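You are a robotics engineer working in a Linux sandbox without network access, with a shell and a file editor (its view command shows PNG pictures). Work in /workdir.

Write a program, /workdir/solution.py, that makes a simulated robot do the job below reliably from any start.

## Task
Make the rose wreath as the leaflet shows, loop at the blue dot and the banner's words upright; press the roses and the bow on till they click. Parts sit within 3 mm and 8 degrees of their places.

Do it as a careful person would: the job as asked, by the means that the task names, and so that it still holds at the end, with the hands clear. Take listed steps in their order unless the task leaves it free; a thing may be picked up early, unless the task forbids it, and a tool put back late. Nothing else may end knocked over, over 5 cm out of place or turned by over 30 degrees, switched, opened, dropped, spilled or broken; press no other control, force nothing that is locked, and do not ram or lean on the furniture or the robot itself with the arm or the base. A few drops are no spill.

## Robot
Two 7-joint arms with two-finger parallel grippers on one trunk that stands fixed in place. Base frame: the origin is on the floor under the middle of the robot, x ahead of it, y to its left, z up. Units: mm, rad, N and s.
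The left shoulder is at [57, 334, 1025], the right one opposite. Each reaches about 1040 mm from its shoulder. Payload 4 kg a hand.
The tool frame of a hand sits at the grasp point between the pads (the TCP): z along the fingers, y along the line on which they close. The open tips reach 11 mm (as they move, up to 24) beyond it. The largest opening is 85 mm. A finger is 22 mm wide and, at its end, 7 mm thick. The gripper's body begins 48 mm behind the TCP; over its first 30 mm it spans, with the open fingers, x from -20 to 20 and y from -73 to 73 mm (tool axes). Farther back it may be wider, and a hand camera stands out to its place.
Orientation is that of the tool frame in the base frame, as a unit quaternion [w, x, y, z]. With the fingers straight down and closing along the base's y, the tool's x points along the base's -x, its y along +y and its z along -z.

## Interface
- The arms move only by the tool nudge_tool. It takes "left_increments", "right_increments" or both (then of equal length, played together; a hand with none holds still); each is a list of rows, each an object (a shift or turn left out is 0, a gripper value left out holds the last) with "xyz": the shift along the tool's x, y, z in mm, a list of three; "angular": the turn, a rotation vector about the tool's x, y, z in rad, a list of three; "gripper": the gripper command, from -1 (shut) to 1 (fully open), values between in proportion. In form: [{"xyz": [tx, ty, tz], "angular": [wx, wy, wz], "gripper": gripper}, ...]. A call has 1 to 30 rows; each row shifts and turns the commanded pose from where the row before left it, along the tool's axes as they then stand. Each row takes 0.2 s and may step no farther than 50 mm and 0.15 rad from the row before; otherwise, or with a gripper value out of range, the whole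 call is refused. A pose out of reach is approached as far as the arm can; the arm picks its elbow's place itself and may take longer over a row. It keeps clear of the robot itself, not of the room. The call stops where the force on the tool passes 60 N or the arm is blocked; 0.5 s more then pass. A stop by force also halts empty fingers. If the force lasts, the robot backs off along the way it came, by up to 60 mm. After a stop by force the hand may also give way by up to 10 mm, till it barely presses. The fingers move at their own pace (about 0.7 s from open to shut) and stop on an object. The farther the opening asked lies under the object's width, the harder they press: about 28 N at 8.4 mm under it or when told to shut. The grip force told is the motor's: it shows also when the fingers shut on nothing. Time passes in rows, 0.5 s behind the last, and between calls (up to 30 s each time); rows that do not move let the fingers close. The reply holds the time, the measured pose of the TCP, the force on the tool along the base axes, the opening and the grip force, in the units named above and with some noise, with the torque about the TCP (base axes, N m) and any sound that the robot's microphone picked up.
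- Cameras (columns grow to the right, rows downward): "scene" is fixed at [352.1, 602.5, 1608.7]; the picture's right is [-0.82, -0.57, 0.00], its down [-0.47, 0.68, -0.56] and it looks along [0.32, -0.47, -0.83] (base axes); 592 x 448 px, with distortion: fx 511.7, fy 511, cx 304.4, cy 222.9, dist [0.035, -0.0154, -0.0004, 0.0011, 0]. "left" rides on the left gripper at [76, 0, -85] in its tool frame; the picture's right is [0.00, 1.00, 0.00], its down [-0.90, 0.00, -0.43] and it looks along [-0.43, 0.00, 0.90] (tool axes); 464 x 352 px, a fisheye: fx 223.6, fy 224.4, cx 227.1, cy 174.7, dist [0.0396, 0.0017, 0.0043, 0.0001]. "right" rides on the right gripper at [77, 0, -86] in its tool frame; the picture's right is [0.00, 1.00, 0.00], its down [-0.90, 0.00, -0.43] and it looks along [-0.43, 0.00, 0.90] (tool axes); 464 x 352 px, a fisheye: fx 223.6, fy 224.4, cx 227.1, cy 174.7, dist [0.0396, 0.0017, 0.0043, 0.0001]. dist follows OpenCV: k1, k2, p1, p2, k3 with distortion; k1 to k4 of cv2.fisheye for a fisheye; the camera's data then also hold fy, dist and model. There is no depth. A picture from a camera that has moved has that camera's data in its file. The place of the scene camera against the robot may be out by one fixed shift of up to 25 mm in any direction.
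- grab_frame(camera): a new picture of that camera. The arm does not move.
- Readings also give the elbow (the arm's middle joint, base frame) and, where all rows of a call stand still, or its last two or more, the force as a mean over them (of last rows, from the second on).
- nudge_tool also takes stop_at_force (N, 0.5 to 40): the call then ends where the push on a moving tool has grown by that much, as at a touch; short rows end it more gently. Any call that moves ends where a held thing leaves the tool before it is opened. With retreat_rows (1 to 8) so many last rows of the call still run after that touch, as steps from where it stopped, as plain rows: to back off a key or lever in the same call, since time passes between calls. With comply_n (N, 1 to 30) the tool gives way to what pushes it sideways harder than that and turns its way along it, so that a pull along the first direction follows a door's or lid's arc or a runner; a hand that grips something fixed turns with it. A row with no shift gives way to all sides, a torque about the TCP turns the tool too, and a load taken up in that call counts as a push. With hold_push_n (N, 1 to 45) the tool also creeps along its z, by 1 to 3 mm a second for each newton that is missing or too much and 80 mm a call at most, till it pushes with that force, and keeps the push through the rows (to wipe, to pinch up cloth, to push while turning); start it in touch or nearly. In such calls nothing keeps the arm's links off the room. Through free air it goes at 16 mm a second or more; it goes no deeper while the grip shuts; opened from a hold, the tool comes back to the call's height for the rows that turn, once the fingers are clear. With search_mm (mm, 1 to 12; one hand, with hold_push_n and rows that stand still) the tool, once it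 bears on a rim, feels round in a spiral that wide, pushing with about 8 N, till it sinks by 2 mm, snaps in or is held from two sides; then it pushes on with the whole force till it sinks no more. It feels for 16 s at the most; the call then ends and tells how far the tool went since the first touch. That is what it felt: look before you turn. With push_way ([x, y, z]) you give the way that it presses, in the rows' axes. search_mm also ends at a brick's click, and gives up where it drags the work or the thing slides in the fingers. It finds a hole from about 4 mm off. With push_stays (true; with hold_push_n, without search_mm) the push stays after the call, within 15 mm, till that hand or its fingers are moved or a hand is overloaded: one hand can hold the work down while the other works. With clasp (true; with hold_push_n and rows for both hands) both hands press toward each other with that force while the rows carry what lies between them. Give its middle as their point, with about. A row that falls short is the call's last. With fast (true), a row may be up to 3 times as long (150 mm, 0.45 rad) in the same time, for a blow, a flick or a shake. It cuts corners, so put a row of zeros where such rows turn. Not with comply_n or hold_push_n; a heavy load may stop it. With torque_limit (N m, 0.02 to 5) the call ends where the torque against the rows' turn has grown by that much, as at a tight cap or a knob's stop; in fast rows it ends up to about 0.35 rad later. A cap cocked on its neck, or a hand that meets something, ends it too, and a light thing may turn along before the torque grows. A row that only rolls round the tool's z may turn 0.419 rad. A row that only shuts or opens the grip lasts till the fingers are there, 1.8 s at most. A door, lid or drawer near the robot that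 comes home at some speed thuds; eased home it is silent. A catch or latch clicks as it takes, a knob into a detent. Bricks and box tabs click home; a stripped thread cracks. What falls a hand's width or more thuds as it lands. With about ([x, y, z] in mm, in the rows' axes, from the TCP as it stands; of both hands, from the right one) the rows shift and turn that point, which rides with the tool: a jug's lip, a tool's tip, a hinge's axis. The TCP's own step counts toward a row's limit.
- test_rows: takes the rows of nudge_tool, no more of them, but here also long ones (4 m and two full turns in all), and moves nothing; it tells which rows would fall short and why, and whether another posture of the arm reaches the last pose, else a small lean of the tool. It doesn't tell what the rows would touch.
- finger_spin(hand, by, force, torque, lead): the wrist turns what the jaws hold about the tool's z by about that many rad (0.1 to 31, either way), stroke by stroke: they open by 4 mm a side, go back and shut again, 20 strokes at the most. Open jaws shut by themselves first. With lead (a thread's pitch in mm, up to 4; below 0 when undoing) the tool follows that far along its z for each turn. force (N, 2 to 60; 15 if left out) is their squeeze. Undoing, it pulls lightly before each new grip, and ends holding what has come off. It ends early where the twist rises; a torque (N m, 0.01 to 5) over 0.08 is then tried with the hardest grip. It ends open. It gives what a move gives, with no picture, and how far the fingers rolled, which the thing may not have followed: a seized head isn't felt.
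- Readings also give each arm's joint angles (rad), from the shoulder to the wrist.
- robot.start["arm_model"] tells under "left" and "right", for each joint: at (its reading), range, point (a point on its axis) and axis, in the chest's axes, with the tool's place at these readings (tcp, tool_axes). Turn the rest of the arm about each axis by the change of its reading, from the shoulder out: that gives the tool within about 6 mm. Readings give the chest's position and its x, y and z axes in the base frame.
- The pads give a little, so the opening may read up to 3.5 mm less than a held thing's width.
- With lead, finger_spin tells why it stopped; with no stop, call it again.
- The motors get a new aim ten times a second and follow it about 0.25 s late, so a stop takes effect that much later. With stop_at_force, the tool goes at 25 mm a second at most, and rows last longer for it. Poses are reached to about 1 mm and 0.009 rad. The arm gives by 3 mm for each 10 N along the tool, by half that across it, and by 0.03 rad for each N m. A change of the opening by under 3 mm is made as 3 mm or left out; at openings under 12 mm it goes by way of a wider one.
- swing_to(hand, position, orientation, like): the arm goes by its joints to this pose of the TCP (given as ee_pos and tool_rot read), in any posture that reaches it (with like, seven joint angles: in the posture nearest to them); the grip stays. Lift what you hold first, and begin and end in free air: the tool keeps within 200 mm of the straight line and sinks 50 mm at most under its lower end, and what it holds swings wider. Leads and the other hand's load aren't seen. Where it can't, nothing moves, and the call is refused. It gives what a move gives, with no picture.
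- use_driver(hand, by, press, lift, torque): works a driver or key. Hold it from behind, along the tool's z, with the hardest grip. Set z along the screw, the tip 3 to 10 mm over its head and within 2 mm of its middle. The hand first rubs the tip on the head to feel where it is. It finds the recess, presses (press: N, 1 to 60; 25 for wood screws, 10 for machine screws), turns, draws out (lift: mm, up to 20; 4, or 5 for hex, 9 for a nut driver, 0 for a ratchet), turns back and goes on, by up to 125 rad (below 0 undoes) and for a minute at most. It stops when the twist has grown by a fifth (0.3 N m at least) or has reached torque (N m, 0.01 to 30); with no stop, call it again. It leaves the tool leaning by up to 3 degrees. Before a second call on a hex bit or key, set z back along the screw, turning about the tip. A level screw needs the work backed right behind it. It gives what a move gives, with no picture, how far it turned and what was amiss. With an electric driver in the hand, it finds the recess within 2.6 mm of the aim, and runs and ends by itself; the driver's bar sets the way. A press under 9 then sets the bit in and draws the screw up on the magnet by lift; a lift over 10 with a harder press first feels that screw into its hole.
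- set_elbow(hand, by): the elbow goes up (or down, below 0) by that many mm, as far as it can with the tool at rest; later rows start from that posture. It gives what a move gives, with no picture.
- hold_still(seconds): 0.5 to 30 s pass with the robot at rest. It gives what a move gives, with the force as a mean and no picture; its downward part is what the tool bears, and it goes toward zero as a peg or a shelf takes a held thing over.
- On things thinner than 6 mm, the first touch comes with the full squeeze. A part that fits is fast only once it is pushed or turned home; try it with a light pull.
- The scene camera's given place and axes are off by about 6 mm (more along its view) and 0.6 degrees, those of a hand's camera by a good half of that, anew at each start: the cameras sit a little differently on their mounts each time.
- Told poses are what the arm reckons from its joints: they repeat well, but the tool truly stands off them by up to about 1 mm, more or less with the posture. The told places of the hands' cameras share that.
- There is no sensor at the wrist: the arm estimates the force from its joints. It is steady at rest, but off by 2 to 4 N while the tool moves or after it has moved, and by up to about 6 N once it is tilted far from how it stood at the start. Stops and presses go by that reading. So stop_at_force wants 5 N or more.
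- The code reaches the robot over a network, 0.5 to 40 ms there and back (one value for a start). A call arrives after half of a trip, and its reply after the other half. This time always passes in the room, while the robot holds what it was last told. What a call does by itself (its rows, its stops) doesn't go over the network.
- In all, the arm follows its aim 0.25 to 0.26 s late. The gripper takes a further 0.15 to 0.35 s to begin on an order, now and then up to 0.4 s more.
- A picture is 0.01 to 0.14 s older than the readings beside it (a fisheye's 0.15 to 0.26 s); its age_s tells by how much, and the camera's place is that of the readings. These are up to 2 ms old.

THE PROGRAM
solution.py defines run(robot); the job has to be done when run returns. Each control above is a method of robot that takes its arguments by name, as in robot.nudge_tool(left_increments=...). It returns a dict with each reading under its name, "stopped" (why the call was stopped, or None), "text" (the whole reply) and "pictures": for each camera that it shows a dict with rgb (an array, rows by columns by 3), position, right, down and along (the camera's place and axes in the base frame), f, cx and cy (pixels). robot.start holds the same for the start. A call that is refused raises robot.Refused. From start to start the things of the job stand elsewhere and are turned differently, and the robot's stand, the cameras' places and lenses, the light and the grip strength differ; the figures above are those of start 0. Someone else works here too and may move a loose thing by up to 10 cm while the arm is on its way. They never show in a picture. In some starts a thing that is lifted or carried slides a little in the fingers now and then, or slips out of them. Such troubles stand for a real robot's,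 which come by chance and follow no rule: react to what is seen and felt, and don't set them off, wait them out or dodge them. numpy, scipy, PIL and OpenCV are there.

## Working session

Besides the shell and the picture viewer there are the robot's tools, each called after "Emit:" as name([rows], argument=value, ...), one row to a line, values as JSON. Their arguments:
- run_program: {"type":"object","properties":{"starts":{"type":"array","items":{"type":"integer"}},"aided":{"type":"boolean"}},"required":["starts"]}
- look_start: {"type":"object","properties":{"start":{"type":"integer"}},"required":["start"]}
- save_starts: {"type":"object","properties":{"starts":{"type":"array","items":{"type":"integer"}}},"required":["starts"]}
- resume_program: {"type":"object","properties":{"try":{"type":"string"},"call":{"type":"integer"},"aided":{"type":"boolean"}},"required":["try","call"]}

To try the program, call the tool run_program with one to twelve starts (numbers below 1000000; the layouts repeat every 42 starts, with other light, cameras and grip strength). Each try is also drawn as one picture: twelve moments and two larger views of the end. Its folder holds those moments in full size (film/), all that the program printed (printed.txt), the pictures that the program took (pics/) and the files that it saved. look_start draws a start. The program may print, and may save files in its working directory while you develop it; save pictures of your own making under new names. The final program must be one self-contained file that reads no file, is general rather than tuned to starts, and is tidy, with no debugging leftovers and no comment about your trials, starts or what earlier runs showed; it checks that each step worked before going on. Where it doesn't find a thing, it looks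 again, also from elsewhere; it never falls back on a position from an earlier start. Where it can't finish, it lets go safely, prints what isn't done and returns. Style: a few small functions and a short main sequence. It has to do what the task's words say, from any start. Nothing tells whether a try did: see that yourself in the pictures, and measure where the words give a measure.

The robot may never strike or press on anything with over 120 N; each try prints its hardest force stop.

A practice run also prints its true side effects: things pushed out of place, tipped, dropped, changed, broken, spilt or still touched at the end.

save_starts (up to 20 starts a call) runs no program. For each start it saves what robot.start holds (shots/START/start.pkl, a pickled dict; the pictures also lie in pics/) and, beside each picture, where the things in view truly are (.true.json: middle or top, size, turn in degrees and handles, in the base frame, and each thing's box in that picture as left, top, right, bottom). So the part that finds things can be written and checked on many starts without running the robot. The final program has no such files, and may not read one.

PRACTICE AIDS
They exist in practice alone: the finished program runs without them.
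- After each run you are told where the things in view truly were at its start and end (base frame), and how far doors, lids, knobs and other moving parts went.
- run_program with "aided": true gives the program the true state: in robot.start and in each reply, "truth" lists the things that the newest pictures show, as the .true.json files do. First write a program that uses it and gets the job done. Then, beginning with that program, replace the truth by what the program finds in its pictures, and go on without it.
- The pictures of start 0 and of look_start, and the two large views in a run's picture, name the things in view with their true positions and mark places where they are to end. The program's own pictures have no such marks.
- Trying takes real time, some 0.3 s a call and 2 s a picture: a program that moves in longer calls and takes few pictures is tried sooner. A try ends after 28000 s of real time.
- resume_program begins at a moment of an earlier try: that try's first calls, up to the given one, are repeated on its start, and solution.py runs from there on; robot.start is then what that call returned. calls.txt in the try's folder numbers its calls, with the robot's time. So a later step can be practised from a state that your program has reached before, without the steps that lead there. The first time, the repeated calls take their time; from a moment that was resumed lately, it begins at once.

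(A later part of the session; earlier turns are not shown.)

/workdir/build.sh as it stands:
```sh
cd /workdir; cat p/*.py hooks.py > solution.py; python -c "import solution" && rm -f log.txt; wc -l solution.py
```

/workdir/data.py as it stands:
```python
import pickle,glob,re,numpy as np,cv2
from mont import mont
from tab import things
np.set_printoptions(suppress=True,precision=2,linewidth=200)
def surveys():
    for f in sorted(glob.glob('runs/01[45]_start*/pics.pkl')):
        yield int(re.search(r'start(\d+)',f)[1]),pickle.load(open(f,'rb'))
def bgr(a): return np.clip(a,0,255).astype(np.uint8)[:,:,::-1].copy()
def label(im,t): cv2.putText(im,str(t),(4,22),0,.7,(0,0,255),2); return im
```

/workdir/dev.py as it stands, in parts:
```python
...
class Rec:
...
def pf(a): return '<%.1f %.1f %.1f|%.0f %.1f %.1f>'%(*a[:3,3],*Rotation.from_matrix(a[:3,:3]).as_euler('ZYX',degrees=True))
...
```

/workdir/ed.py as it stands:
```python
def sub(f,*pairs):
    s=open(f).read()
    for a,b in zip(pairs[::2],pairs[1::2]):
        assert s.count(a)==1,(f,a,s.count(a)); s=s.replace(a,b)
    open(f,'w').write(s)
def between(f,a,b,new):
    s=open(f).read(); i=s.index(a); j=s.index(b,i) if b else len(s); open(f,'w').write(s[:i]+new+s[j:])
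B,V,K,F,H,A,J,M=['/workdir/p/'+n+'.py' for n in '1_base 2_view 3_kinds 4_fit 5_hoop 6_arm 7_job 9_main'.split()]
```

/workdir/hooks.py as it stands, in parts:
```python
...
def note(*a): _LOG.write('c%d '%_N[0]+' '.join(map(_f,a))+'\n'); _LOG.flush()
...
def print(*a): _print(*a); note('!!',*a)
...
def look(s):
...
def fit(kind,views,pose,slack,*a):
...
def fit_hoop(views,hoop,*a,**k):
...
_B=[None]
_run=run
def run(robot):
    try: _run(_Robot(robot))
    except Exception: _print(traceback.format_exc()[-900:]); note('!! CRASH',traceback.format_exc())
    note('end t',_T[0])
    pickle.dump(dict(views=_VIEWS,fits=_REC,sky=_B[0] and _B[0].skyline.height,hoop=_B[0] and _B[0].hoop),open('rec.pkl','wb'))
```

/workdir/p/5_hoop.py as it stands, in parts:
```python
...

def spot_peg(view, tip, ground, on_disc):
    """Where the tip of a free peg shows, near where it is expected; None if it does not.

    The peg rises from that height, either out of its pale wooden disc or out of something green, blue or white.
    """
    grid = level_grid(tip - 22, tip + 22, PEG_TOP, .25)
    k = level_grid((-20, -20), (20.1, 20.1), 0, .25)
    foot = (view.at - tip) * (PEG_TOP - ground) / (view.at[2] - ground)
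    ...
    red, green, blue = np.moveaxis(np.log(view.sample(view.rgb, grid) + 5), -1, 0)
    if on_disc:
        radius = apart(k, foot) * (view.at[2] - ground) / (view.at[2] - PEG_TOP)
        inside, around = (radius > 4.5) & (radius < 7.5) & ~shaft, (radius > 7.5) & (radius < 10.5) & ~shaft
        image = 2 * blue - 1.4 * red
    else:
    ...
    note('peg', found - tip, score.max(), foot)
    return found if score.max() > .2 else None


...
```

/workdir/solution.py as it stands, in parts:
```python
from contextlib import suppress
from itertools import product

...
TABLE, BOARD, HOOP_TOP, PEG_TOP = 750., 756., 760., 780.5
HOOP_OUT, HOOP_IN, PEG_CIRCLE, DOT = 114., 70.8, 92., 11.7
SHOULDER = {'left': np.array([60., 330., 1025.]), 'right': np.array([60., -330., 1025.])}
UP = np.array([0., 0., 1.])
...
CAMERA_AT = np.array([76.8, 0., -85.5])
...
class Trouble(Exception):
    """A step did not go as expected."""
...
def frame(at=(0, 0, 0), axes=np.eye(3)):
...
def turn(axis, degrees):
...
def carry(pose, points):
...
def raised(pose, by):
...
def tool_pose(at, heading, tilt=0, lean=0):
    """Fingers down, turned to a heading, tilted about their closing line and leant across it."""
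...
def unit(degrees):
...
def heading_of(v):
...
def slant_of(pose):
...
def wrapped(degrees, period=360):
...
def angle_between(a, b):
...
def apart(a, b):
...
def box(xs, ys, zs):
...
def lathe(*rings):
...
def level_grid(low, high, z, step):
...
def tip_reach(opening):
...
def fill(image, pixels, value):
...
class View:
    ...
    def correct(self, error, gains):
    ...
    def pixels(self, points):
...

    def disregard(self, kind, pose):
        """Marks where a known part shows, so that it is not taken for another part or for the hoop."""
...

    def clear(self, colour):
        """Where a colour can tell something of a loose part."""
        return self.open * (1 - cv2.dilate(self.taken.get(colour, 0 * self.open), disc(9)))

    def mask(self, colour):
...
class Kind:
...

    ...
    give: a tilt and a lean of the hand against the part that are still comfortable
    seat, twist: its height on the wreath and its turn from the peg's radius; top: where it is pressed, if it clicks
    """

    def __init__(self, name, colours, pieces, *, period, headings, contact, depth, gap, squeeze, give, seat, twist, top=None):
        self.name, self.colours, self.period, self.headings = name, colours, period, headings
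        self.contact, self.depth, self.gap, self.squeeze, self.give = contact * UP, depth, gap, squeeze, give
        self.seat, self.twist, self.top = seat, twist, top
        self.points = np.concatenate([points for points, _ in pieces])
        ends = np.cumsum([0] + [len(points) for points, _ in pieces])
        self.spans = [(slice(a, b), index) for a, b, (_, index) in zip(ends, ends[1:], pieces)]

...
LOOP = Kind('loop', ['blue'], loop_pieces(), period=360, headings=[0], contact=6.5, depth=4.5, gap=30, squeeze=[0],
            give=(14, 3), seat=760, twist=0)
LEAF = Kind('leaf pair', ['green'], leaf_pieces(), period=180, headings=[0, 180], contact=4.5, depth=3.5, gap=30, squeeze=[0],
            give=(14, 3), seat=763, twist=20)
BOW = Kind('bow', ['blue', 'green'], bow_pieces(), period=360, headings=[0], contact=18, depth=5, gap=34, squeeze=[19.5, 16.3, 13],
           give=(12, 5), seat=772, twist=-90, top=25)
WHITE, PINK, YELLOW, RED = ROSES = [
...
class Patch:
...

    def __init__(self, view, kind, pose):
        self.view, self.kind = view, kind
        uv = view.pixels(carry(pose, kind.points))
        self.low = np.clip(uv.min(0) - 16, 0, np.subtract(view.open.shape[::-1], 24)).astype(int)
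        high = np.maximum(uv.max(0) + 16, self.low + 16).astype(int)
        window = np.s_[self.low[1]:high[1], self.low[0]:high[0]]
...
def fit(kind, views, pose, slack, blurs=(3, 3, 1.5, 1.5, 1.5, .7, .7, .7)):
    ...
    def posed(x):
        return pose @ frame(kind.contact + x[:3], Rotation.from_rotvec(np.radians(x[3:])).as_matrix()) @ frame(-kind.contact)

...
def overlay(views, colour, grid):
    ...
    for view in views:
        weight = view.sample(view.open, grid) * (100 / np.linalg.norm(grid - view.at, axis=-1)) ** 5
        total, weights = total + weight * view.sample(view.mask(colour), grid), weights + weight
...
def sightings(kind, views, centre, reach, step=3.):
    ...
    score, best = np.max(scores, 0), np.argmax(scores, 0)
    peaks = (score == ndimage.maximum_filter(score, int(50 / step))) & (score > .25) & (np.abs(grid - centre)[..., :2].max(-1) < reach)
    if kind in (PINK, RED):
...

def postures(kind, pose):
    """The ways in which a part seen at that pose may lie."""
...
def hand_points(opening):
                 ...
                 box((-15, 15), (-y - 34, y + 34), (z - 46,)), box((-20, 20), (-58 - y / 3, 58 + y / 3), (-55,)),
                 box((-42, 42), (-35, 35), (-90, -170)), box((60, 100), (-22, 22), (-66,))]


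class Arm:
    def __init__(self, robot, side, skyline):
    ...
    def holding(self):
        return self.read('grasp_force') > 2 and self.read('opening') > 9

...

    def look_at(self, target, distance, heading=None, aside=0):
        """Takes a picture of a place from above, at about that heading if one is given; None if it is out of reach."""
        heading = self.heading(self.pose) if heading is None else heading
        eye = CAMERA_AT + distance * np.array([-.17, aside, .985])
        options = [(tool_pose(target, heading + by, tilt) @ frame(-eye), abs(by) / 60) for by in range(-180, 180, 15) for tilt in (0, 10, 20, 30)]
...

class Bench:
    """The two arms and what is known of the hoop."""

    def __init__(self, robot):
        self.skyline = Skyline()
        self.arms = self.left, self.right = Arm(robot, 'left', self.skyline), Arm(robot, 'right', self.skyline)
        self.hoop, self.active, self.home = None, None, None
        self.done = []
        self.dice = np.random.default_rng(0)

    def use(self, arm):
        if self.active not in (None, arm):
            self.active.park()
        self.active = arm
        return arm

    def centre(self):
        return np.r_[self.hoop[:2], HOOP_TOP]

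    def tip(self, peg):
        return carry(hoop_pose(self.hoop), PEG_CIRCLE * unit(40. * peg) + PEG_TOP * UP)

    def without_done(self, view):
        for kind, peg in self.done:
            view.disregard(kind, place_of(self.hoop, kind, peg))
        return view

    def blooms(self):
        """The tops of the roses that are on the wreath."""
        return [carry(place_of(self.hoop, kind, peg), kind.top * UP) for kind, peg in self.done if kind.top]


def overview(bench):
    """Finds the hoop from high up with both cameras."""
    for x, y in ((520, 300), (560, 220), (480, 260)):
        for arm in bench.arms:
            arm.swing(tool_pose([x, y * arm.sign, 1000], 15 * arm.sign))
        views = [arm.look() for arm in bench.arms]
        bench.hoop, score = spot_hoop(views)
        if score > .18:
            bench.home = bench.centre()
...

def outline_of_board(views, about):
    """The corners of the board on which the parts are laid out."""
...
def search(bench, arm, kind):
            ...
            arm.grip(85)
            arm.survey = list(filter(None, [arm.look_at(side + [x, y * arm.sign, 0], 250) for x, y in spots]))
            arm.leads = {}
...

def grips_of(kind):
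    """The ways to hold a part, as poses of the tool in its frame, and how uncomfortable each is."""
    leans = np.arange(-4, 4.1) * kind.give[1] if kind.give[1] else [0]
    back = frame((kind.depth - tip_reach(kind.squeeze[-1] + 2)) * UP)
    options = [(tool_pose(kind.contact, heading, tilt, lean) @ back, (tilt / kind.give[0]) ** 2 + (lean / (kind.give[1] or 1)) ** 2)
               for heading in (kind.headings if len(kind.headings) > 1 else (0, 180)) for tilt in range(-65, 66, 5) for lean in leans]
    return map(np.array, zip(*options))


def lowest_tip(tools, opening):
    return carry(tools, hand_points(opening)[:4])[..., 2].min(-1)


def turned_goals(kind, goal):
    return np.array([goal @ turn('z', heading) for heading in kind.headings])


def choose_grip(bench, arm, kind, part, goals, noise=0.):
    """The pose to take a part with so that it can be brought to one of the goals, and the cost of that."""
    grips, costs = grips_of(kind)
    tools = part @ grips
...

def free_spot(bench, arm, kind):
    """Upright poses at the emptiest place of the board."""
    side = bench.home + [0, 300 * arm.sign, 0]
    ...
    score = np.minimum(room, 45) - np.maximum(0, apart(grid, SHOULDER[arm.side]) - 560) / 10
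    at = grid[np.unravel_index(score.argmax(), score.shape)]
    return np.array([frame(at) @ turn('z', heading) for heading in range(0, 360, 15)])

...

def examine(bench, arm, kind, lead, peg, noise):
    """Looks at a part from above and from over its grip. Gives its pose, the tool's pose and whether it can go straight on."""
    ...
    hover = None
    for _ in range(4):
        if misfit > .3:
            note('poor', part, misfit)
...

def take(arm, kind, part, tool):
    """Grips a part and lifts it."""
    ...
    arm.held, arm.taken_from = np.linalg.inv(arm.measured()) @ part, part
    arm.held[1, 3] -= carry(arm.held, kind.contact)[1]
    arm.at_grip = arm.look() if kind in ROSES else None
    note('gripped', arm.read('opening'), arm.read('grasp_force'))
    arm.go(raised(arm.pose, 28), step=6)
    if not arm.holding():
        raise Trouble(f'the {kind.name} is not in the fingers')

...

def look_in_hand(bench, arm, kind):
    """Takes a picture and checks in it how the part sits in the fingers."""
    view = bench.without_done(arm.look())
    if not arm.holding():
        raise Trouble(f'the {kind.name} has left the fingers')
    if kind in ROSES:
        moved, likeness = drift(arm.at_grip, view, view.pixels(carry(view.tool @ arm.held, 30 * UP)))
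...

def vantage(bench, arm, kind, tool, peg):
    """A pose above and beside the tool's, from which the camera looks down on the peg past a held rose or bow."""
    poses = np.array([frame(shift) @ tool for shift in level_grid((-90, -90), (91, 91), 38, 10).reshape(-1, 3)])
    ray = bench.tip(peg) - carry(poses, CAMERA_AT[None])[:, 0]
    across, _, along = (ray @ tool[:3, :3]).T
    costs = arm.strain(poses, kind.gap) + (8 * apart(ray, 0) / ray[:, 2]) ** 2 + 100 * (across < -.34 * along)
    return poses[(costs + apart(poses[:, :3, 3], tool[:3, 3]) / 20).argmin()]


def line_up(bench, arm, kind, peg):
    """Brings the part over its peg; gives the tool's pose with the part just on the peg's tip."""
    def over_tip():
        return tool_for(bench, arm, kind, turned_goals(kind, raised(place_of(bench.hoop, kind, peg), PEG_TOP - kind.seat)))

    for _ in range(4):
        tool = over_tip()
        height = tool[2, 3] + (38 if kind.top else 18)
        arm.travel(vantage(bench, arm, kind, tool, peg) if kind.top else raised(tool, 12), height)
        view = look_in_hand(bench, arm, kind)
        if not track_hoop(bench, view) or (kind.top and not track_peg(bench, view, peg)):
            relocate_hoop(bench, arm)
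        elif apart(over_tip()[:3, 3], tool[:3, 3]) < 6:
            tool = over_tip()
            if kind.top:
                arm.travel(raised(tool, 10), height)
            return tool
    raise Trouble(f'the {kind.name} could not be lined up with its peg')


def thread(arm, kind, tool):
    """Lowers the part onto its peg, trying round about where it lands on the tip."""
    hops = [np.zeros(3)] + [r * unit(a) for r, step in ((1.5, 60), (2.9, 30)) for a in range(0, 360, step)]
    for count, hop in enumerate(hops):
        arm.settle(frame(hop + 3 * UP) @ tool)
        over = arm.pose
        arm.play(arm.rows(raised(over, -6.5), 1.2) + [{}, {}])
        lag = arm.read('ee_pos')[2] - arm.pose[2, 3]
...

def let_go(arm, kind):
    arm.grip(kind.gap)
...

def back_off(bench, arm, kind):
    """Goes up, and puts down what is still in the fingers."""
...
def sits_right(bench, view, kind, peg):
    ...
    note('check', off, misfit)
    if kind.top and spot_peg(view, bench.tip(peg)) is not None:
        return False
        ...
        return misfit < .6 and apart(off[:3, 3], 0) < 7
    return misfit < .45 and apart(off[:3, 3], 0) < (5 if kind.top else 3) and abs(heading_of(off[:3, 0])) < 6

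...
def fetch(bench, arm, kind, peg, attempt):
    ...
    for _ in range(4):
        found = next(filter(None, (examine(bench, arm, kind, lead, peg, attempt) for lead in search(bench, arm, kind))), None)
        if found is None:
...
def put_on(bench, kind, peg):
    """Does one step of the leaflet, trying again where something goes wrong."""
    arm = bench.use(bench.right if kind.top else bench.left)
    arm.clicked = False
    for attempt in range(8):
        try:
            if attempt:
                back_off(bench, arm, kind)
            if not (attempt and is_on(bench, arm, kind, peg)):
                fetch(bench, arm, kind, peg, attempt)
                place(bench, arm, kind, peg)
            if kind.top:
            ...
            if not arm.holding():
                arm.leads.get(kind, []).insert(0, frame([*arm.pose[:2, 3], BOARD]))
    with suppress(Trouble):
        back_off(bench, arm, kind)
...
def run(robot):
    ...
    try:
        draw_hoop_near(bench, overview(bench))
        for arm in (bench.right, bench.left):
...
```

View /workdir/v/a.png

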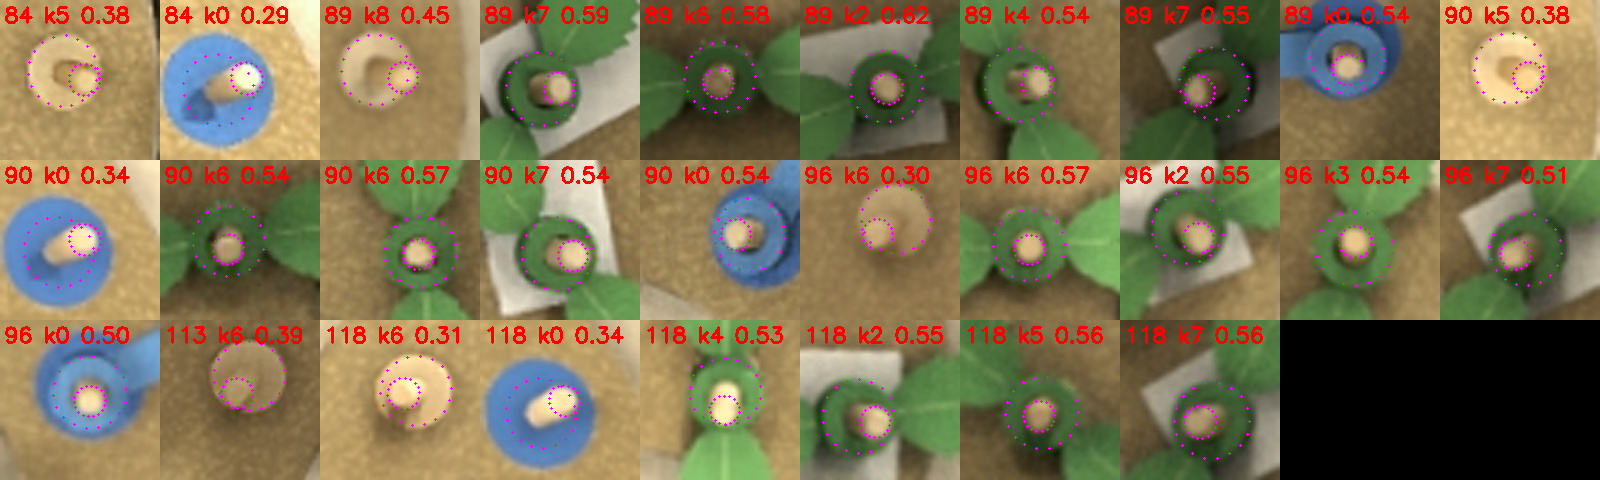

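```bash
cd /workdir && grep -h "hoop \[[0-9]*, " runs/02[34]*/log.txt | awk '{print $NF}' | sort -n | tr '\n' ' '; python - <<'E'
from ed import *
sub(H,'''def spot_peg(view, tip, ground, on_disc):
    """Where the tip of a free peg shows, near where it is expected; None if it does not.

    The peg rises from that height, either out of its pale wooden disc or out of something green, blue or white.
    """''','''def spot_peg(view, tip, ground, base):
    """Where the tip of a free peg shows, near where it is expected; None if it does not.

    The peg rises from that height, out of a pale or blue disc of radius base, or else out of a collar or the banner.
    """''','''    if on_disc:
        radius = apart(k, foot) * (view.at[2] - ground) / (view.at[2] - PEG_TOP)
        inside, around = (radius > 4.5) & (radius < 7.5) & ~shaft, (radius > 7.5) & (radius < 10.5) & ~shaft
''','''    if base:
        beyond = apart(k, foot) * (view.at[2] - ground) / (view.at[2] - PEG_TOP) - base
        inside, around = (abs(beyond + 1.5) < 1.5) & ~shaft, (abs(beyond - 1.5) < 1.5) & ~shaft
''',"return found if score.max() > .2 else None","return found if score.max() > (.33 if ground > 765 else .18) else None",
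"grid = level_grid(tip - 22, tip + 22, PEG_TOP, .25)","grid = level_grid(tip - 30, tip + 30, PEG_TOP, .25)",
"k = level_grid((-20, -20), (20.1, 20.1), 0, .25)","k = level_grid((-22, -22), (22.1, 22.1), 0, .25)")
between(V,"    def disregard(","    def clear(",'''    def ignore(self, colour, points):
        fill(self.taken.setdefault(colour, np.zeros_like(self.open)), self.pixels(points), 1)

    def disregard(self, kind, pose):
        """Marks where a known part shows, so that it is not taken for another part or for the hoop."""
        points = carry(pose, kind.points)
        for span, index in kind.spans:
            if index is not None:
                self.ignore(kind.colours[index], points[span])
                fill(self.bare, self.pixels(points[span]), 0)

''')
sub(V,"cv2.dilate(self.taken.get(colour, 0 * self.open), disc(9))","cv2.dilate(self.taken.get(colour, 0 * self.open), disc(7))")
sub(K,"    seat, twist: its height","    flats: where it can be pinched along its z when it lies on its side\n    seat, twist: its height",
"give, seat, twist, top=None):","give, seat, twist, flats=(), top=None):",
"self.seat, self.twist, self.top = seat, twist, top","self.seat, self.twist, self.flats, self.top = seat, twist, flats, top",
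"        ends = np.cumsum","        self.middle = (self.points.min(0) + self.points.max(0)) / 2\n        ends = np.cumsum",
"seat=760, twist=0)","seat=760, twist=0, flats=[(0, 0, 5), (32, 0, 2)])",
"seat=763, twist=20)","seat=763, twist=20, flats=[(0, 0, 4), (22, 0, 6), (-22, 0, 6)])",
"twist=-90, top=25)","twist=-90, flats=[(0, 0, 11)], top=25)")
sub(F,"def __init__(self, view, kind, pose):","def __init__(self, view, kind, pose, margin=16):",
"uv.min(0) - 16, 0,","uv.min(0) - margin, 0,","uv.max(0) + 16, self.low + 16","uv.max(0) + margin, self.low + 16",
"weight = view.sample(view.open, grid) * (100","weight = view.sample(view.clear(colour), grid) * (100",
"(score > .25)","(score > .18)")
between(F,"def postures(",None,'''def identify(kind, views, pose):
    """Tries a part in all orientations about a rough pose; gives the pose that suits the views best, and its misfit."""
    pose, _ = fit(kind, views, pose, (10, 10, 20, 6, 6, 20), (5, 4, 4, 3, 3, 2))
    patches = [Patch(view, kind, pose, 40) for view in views]
    guesses = [frame(carry(pose, kind.middle), axes) @ frame(-kind.middle) for axes in Rotation.random(900, 0).as_matrix()]
    guesses.sort(key=lambda guess: sum(np.square(patch.residual(guess, 4)).sum() for patch in patches))
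    guesses[14:] = [pose, pose @ frame(kind.middle) @ turn('x', 180) @ frame(-kind.middle)]
    tries = [fit(kind, views, guess, (8, 8, 8, 20, 20, 20), (4, 3, 3, 2, 2, 1.5, 1.5)) for guess in guesses]
    note('tries', *sorted({(round(float(m), 3), int(slant_of(p))) for p, m in tries})[:8])
    return min(tries, key=lambda found: found[1] + slant_of(found[0]) / 20000)


''')
sub(F,"return pose @ frame(kind.contact + x[:3], Rotation.from_rotvec(np.radians(x[3:])).as_matrix()) @ frame(-kind.contact)",
"return pose @ frame(kind.contact + x[:3], Rotation.from_rotvec(np.radians(x[3:])).as_matrix()) @ frame(-kind.contact)")
sub(A,"box((-42, 42), (-35, 35), (-90, -170)), box((60, 100), (-22, 22), (-66,))]","box((-42, 42), (-35, 35), (-90, -170, -300)), box((60, 100), (-22, 22), (-66,))]",
'''class Arm:''','''def clash(tools, opening, obstacles):
    """By how many mm some points reach into the way of the fingers, for each pose of the tool."""
    x, y, z = np.moveaxis((obstacles - tools[:, None, :3, 3]) @ tools[:, :3, :3], -1, 0)
    behind = tip_reach(opening) - z
    return np.min([13 + .1 * behind - abs(x), opening / 2 + 9 + .55 * behind - abs(y), behind + 1], 0).max(1, initial=0)


class Arm:''',
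'''    def look_at(self, target, distance, heading=None, aside=0):''','''    def look_at(self, target, distance, heading=None, aside=0, ahead=-.17):''',
"np.array([-.17, aside, .985])","np.array([ahead, aside, .985])",
"self.read('opening') > 9","self.read('opening') > 3")
between(J,"class Bench:","def overview(",'''class Bench:
    """The two arms and what is known of the hoop."""

    def __init__(self, robot):
        self.skyline = Skyline()
        self.arms = self.left, self.right = Arm(robot, 'left', self.skyline), Arm(robot, 'right', self.skyline)
        self.hoop, self.active, self.home, self.overview, self.drawn_to = None, None, None, [], 0
        self.done = []
        self.dice = np.random.default_rng(0)

    def use(self, arm):
        if self.active not in (None, arm):
            self.active.park()
        self.active = arm
        return arm

    def centre(self):
        return np.r_[self.hoop[:2], HOOP_TOP]

    def tip(self, peg):
        return carry(hoop_pose(self.hoop), PEG_CIRCLE * unit(40. * peg) + PEG_TOP * UP)

    def without_done(self, view):
        view.ignore('blue', self.tip(0) + lathe((DOT, HOOP_TOP - PEG_TOP)))
        for kind, peg in self.done:
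            view.disregard(kind, place_of(self.hoop, kind, peg))
        return view

    def blooms(self):
        """The tops of the roses that are on the wreath."""
        return [carry(place_of(self.hoop, kind, peg), kind.top * UP) for kind, peg in self.done if kind.top]

    def obstacles(self, near):
        """Points on the known things round a place."""
        points = [self.centre() + radius * unit(np.arange(0, 360, 5.)) for radius in np.linspace(HOOP_IN, HOOP_OUT, 5)]
        points += [self.tip(peg) + lathe((3, 0), (3, -9))[::3] for peg in range(9) if apart(self.tip(peg), near) > 5]
        points += [carry(place_of(self.hoop, kind, peg), kind.points) for kind, peg in self.done]
        points += [carry(lead, kind.points) for arm in self.arms for kind, leads in arm.leads.items() for lead in leads
                   if lead[2, 3] > TABLE and apart(lead[:3, 3], near) > 35]
        points = np.concatenate(points)
        return points[apart(points, near) < 90]


''')
between(J,"def overview(","def outline_of_board(",'''def find_hoop(bench):
    """Finds the hoop from high up with both cameras."""
    for x, y in ((520, 300), (560, 220), (480, 260)):
        for arm in bench.arms:
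            arm.swing(tool_pose([x, y * arm.sign, 1000], 15 * arm.sign))
        bench.overview = [arm.look() for arm in bench.arms]
        bench.hoop, score = spot_hoop(bench.overview)
        if score > .18:
            bench.home = bench.centre()
            for arm, view in zip(bench.arms, bench.overview):
                arm.gains = white_balance([view], bench.hoop)
                bench.skyline.carve(view.correct(arm.error, arm.gains))
                arm.park()
            return
    raise Trouble('the hoop is not to be seen')


def calibrate(bench, arm):
    """Learns the camera's mount and colour cast from pictures of the bare hoop."""
    bench.use(arm)
    stations = (40, 250, 0), (40, 175, .3), (130, 175, -.3), (130, 240, .3), (220, 240, -.3), (220, 175, .3), (265, 175, -.2)
    for least in (150, 120, 50):
        toward = heading_of(bench.centre() - SHOULDER[arm.side])
        views = [arm.look_at(bench.centre(), distance, toward + arm.sign * roll, aside) for roll, distance, aside in stations]
        views = list(filter(None, views))
        x, agreeing = fit_hoop(views, spot_hoop(views[:1])[0], (12, 6, 3, 1.5), calibrate=True)
        if agreeing > least * len(stations):
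            bench.hoop, arm.error, arm.gains = x[:3], x[3:], white_balance(views, x)
            return
        relocate_hoop(bench, arm)
    raise Trouble(f'the {arm.side} camera does not show the hoop well')


def relocate_hoop(bench, arm):
    """Looks for the hoop afresh, from well above."""
    for distance, back in ((290, 0), (260, 50), (320, 100), (230, -50)):
        view = arm.look_at(bench.centre() - [back, 0, 0], distance)
        if view:
            hoop, agreeing = max((fit_hoop([view], guess, (9, 4, 2, 1.5)) for guess in (bench.hoop, spot_hoop([view])[0])), key=lambda found: found[1])
            if agreeing > 60:
                bench.hoop = hoop
                return view
    raise Trouble('the hoop is not to be seen')


def track_hoop(bench, view):
    """Takes the hoop's place from its edges; tells whether it was found."""
    hoop, agreeing = fit_hoop([view], bench.hoop, (4, 2, 1.5))
    if agreeing >= 25:
        bench.hoop = hoop
    return agreeing >= 25


def free_peg(bench, view, kind, peg):
    """The tip of a peg, if it shows free to take that part."""
    base = 0 if kind.top or peg in (2, 7) else 7.5 if peg else DOT
    return spot_peg(view, bench.tip(peg), kind.seat - 1.5 * bool(kind.top), base)


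def track_peg(bench, view, kind, peg):
    """Turns and shifts the hoop's pose so that it agrees with a peg as seen; tells whether that peg shows free."""
    tip = free_peg(bench, view, kind, peg)
    if tip is not None:
        bench.hoop[2] += .6 * wrapped(heading_of(tip - bench.centre()) - bench.hoop[2] - 40 * peg)
        bench.hoop[:2] += (tip - bench.tip(peg))[:2]
    return tip is not None


def room_to_pull(bench, views):
    """How far the hoop should come toward the robot for both hands to reach all of its pegs, and can over bare table."""
    wanted = bench.hoop[0] - min(620, 60 + np.sqrt(680 ** 2 - (abs(bench.hoop[1]) + 330) ** 2))
    rim = np.r_[bench.hoop[:2], TABLE] + (HOOP_OUT - 2) * unit(np.arange(130, 231, 5.))
    for pull in np.arange(25, wanted, 5):
        if np.max([view.sample(view.mask('table') * view.open, rim - [pull + 5, 0, 0]) for view in views], 0).mean() < .8:
            return pull
    return wanted


def draw_hoop_near(bench):
    """Takes a hoop that lies too far off by its band and slides it toward the robot."""
    for _ in range(3):
        if bench.hoop[0] < bench.drawn_to + 25 or room_to_pull(bench, bench.overview) < 10:
            break
        arm = bench.use(bench.left if bench.hoop[1] > -30 else bench.right)
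        pull = room_to_pull(bench, bench.overview + [relocate_hoop(bench, arm)])
        note('pull', pull)
        between_pegs = 180 + wrapped(bench.hoop[2] + 20 - 180, 40)
        at = np.r_[bench.hoop[:2], TABLE + 3.5 + tip_reach(45)] + PEG_CIRCLE * unit(between_pegs)
        tool = tool_pose(at, between_pegs - 180 + 90 * arm.sign)
        arm.grip(70)
        arm.travel(raised(tool, 60))
        if pull > 0 and arm.feel(tool, 8):
            arm.grip(38)
            if arm.holding() and abs(arm.read('opening') - 43) < 3:
                arm.feel(frame([-pull, 0, 0]) @ tool, 15)
                bench.hoop[0] += arm.pose[0, 3] - at[0]
                bench.drawn_to = bench.hoop[0]
            arm.grip(70)
        arm.go(raised(arm.pose, 60), step=10)
        relocate_hoop(bench, arm)


''')
sub(J,"arm.survey = list(filter(None, [arm.look_at(side + [x, y * arm.sign, 0], 250) for x, y in spots]))",
"views = [arm.look_at(side + [x, y * arm.sign, 0], 250) for x, y in spots]\n            arm.survey = [bench.without_done(view) for view in views if view]")
between(J,"def grips_of(","def lowest_tip(",'''@cache
def grips_of(kind):
    """The ways to hold a part, as poses of the tool in its frame; how badly each grips; and how badly it suits the peg."""
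    leans = np.arange(-4, 4.1) * kind.give[1] if kind.give[1] else [0]
    back = frame((kind.depth - tip_reach(kind.squeeze[-1] + 2)) * UP)
    options = [(tool_pose(kind.contact, heading, tilt, lean) @ back, (lean / (kind.give[1] or 1)) ** 2, (tilt / kind.give[0]) ** 2)
               for heading in {*kind.headings, 180} for tilt in range(-180, 180, 5) for lean in leans]
    options += [(frame(at) @ turn('x', 90) @ tool_pose([0, 0, 0], heading, tilt, lean) @ back, 4 + (lean / 8) ** 2, np.inf)
                for at in kind.flats for heading in (0, 180) for tilt in range(-180, 180, 10) for lean in range(-20, 21, 10)]
    return tuple(map(np.array, zip(*options)))


def releases(held):
    """Orientations in which the tool can come down to the table, and the cost of each in setting held parts upright."""
    tools = np.array([tool_pose([0, 0, 0], 0, tilt, lean) for tilt in range(-70, 31, 4) for lean in range(-28, 29, 4)])
    left_over = np.degrees(np.arccos(np.clip(held[..., :3, 2] @ tools[:, 2, :3].T, -1, 1)))
    return tools, left_over / 3 + (180 - slant_of(tools)) ** 2 / 500


''')
between(J,"def choose_grip(","def free_spot(",'''def choose_grip(bench, arm, kind, part, goals, noise):
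    """The pose to take a part with so that it can be brought to one of the goals, or else stood up; and the cost of that."""
    grips, loose, unsuited = grips_of(kind)
    tools = part @ grips
    contact = carry(part, kind.contact)
    level = HOOP_TOP + 3 if apart(contact, bench.centre()) < 135 else BOARD
    floor = max(TABLE + .8, min(contact[2] - 2.5, level + 1.2))
    lift = np.maximum(0, floor - np.minimum(lowest_tip(tools, kind.squeeze[-1]), lowest_tip(tools, kind.gap)))
    tools[:, :3, 3] -= tools[:, :3, 2] * lift[:, None]
    near = [carry(lead, other.top * UP) for other, leads in arm.leads.items() for lead in leads
            if other.top and 30 < apart(lead[:3, 3], contact) < 140]
    costs = loose + (2 * lift / kind.depth) ** 2 + arm.strain(tools, kind.gap, near + bench.blooms(), contact)
    costs += abs(arm.roll(tools) - arm.roll(arm.pose)) / 150 + 1e3 * (slant_of(tools) < 105)
    costs += releases(np.linalg.inv(grips))[1].min(1) / 2 if goals is None else unsuited
    best = np.argsort(costs)[:300]
    costs = costs[best] + 3 * clash(tools[best], kind.gap, bench.obstacles(contact))
    if goals is not None:
        costs += arm.strain(goals[:, None] @ np.linalg.inv(part) @ tools[best], kind.gap, bench.blooms(), goals[0, :3, 3]).min(0)
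    pick = (costs + noise * bench.dice.random(len(costs))).argmin()
    return tools[best[pick]], costs[pick]


''')
sub(J,'''    """Upright poses at the emptiest place of the board."""''','''    """The emptiest place of the board."""''',"def free_spot(bench, arm, kind):","def free_spot(bench, arm):",
'''    at = grid[np.unravel_index(score.argmax(), score.shape)]
    return np.array([frame(at) @ turn('z', heading) for heading in range(0, 360, 15)])''','''    return grid[np.unravel_index(score.argmax(), score.shape)]''')
between(J,"def examine(","def take(",'''def recognise(bench, arm, kind, lead, wary):
    """Looks for a part near a lead, from more sides if it may not stand upright. Gives the views, its pose and the misfit."""
    views = [bench.without_done(view) for view in [arm.look_at(carry(lead, kind.contact), 185)] if view]
    near = [pose for pose in sightings(kind, views, lead[:3, 3], 130, 2.) if is_loose(bench, kind, pose)] if views else []
    if not near:
        return views, lead, np.inf
    part, misfit = fit(kind, views, min(near, key=lambda pose: apart(pose[:3, 3], lead[:3, 3])), (8, 8, 6, 6, 6, 20), (4, 3, 3, 2, 2))
    note('first', part, misfit)
    if misfit < .75 and (wary or misfit > .11 or slant_of(part) > 8) and kind is not BANNER:
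        heading = arm.heading(arm.pose)
        more = [arm.look_at(carry(part, kind.middle), 150, heading, aside, ahead) for aside, ahead in ((.55, -.3), (-.55, -.3), (0, .2))]
        views += [bench.without_done(view) for view in more if view]
        part, misfit = identify(kind, views, part)
    if kind is BANNER and part[1, 0] > 0:
        part = part @ turn('z', 180)
    return views, part, misfit


def examine(bench, arm, kind, lead, peg, attempt):
    """Looks at a part, at last from over its grip. Gives its pose, the tool's pose and whether it can go straight on."""
    arm.grip(kind.gap)
    views, part, misfit = recognise(bench, arm, kind, lead, attempt > 0)
    hover, noise = None, attempt
    for _ in range(4):
        if misfit > min(.3 + .03 * attempt, .45):
            note('poor', part, misfit)
            return None
        goals = turned_goals(kind, place_of(bench.hoop, kind, peg))
        tool, cost = choose_grip(bench, arm, kind, rested(arm, kind, part), goals, noise)
        direct = cost < 12 + 4 * attempt and slant_of(part) < (15 if kind in ROSES else 40)
        if not direct:
            tool, cost = choose_grip(bench, arm, kind, rested(arm, kind, part), None, noise)
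        note('plan', kind.name, part, misfit, direct, cost, arm.angles(tool))
        if cost > 60:
            return None
        if hover is not None and np.linalg.norm((tool @ frame(-32 * UP) - hover)[:3, 3]) < 12 and angle_between(tool, hover) < 20:
            return part, tool, direct
        hover = tool @ frame(-32 * UP)
        arm.travel(hover, max(hover[2, 3] + 20, 850))
        views.append(bench.without_done(arm.look()))
        part, misfit = fit(kind, views, part, (5, 5, 8, 6, 6, 10))
        level = rested(arm, kind, part)
        if level is not part:
            part, misfit = fit(kind, views, level, (5, 5, .1 if level[2, 3] in (TABLE, BOARD) else 3, .2, .2, 10), (1.5, .7, .7))
        noise = 0
    return None


''')
sub(J,'''    arm.held[1, 3] -= carry(arm.held, kind.contact)[1]
''','''    arm.held[1, 3] -= carry(arm.held, kind.contact)[1] * (abs(arm.held[1, 2]) < .7)
''','''    if not arm.holding():
        raise Trouble(f'the {kind.name} is not in the fingers')''','''    if not arm.holding() and abs(arm.held[1, 2]) < .7:
        raise Trouble(f'the {kind.name} is not in the fingers')''')
between(J,"def vantage(","def thread(",'''def vantage(bench, arm, kind, tool, peg):
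    """A pose beside the tool's from which the camera looks down on the peg, past the held part."""
    def slopes(points):
        return points[..., :2] / points[..., 2:]

    poses = np.array([frame(shift) @ tool for shift in level_grid((-90, -90), (91, 91), 0, 10).reshape(-1, 3)])
    ray = bench.tip(peg) - carry(poses, CAMERA_AT[None])[:, 0]
    seen, hidden = slopes(ray @ tool[:3, :3]), slopes(np.r_[carry(arm.held, kind.points), hand_points(kind.gap)[:8]] - CAMERA_AT)
    blocked = (apart(seen[:, None], hidden).min(1) < .16) | (seen[:, 0] < -.5) | (seen[:, 0] > .15)
    costs = arm.strain(poses, kind.gap) + (8 * apart(ray, 0) / ray[:, 2]) ** 2 + 100 * blocked
    return poses[(costs + apart(poses[:, :3, 3], tool[:3, 3]) / 20).argmin()]


def line_up(bench, arm, kind, peg):
    """Brings the part over its peg; gives the tool's pose with the part just on the peg's tip."""
    def over_tip():
        return tool_for(bench, arm, kind, turned_goals(kind, raised(place_of(bench.hoop, kind, peg), PEG_TOP - kind.seat)))

    for count in range(4):
        tool = over_tip()
        high = raised(tool, 38 if kind.top else 18)
        arm.travel(high if kind is BANNER else vantage(bench, arm, kind, high, peg), high[2, 3])
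        view = look_in_hand(bench, arm, kind)
        found = track_hoop(bench, view) or count
        if found and kind is not BANNER:
            found = track_peg(bench, view, kind, peg) or (count and not kind.top)
        if not found:
            relocate_hoop(bench, arm)
        elif apart(over_tip()[:3, 3], tool[:3, 3]) < 8:
            tool = over_tip()
            arm.travel(raised(tool, 8), high[2, 3])
            return tool
    raise Trouble(f'the {kind.name} could not be lined up with its peg')


''')
sub(J,'''    view = look_in_hand(bench, arm, kind)
    if not kind.top:
        track_hoop(bench, view)
    goal, part''','''    look_in_hand(bench, arm, kind)
    goal, part''',
'''    view = bench.without_done(arm.look())
    if not kind.top:
        track_hoop(bench, view)
    if not sits_right(bench, view, kind, peg) and''','''    if not sits_right(bench, bench.without_done(arm.look()), kind, peg) and''',
"    if kind.top and spot_peg(view, bench.tip(peg)) is not None:","    if kind.top and free_peg(bench, view, kind, peg) is not None:",
"apart(off[:3, 3], 0) < (5 if kind.top else 3)","apart(off[:3, 3], 0) < 5",
'''    arm = bench.use(bench.right if kind.top else bench.left)
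    arm.clicked = False
''','''    arm = bench.right if kind.top else bench.left
    arm.clicked = False
''','''            if attempt:
                back_off(bench, arm, kind)
''','''            if attempt:
                back_off(bench, arm, kind)
            draw_hoop_near(bench)
            bench.use(arm)
''',"examine(bench, arm, kind, lead, peg, attempt) for lead in search","examine(bench, arm, kind, lead, peg, attempt + count) for lead in search",
"    for _ in range(4):\n        found = next","    for count in range(4):\n        found = next")
between(J,"def let_go(","def back_off(",'''def let_go(arm, kind, back=12):
    arm.grip(kind.gap)
    arm.go(arm.pose @ frame(-back * UP), raised(arm.pose @ frame(-back * UP), 25), step=8)


def set_down(bench, arm, kind):
    """Puts the held part on a free place of the board, as nearly upright as the hand can turn it; the long banner where it was."""
    if kind is BANNER:
        tool = arm.taken_from @ np.linalg.inv(arm.held)
    else:
        tools, costs = releases(arm.held)
        tool = tools[costs.argmin()]
        tool = frame(-carry(tool @ arm.held, kind.middle)) @ tool
        hand = carry(tool, hand_points(kind.gap))[:, 2]
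        lowest = min(carry(tool @ arm.held, kind.points)[:, 2].min(), hand[:8].min() - 1, hand[8:].min() - 20)
        spot = free_spot(bench, arm) - lowest * UP
        tools = np.array([frame(spot) @ turn('z', heading) @ tool for heading in range(0, 360, 15)])
        tool = tools[(arm.strain(tools, kind.gap, bench.blooms()) + abs(arm.roll(tools) - arm.roll(arm.pose)) / 150).argmin()]
    part = tool @ arm.held
    note('set down', part, arm.angles(tool))
    arm.travel(raised(tool, 12), tool[2, 3] + 62)
    arm.feel(raised(tool, -1.5), 8, 1.5)
    arm.leads[kind].insert(0, frame([*part[:2, 3], BOARD]))
    let_go(arm, kind, 12 if slant_of(part) < 20 else 60)


''')
sub(J,"frame([*arm.pose[:2, 3], BOARD]))\n    with","frame([*arm.pose[:2, 3], TABLE]))\n    with")
sub(M,"draw_hoop_near(bench, overview(bench))","find_hoop(bench)\n        draw_hoop_near(bench)")
sub(B,"from itertools","from functools import cache\nfrom itertools")
s=open('hooks.py').read()
s=s.replace("_run=run\n",'''_run=run
import os
DROP=0.0
_dice=np.random.default_rng()
_play=Arm.play
def play(s,rows,**k):
    fn=sys._getframe(2).f_code.co_name, sys._getframe(3).f_code.co_name
    if DROP and fn==('travel','line_up') and len(rows)>8 and s.holding() and _dice.random()<DROP:
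        n=int(_dice.integers(max(2,len(rows)//3),len(rows)-1)); op=float(s.read('opening'))+14
        rows=[dict(r) for r in rows[:n+1]]; rows[max(0,n-2)]['gripper']=op/42.5-1
        _play(s,rows); s.pose=s.measured(); s.reply=dict(s.reply,stopped='TEST DROP'); return False
    return _play(s,rows,**k)
Arm.play=play
''')
open('hooks.py','w').write(s)
E
sh build.sh; python -m pyflakes solution.py 2>&1 | head; python - <<'E'
from dev import *
import time
for run,kind,vs,at in (('024_start113',LOOP,[29,30],(700,-80)),):
    R=Rec(run); V=[R.v(i) for i in vs]; b=type('B',(),{})()
    for v in V: v.ignore('blue',carry(place_of(R.hoop,LOOP,0),lathe((DOT,0))))
    p=sightings(kind,V,np.r_[at,756.],130,2.); print([pf(x) for x in p]); t=time.time()
    r=identify(kind,V,p[0]); print(pf(r[0]),r[1],time.time()-t)
E
```

```text
1507 1685 1902 1905 1936 1953 1956 1962 1971 1973 1977 1980 2012 2013 2013 2018 2026 2032 2044 2048 2057 2081 2173 2204 1319 solution.py
python3.13: No module named pyflakes
['<710.0 -82.0 764.0|-72 0.0 0.0>']
tries (0.178, 37) (0.179, 37) (0.187, 38) (0.189, 38) (0.193, 37) (0.204, 37) (0.219, 38) (0.22, 41) <715.3 -83.3 752.3|-39 32.9 -19.6> 0.1778481 1.0860159397125244
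```

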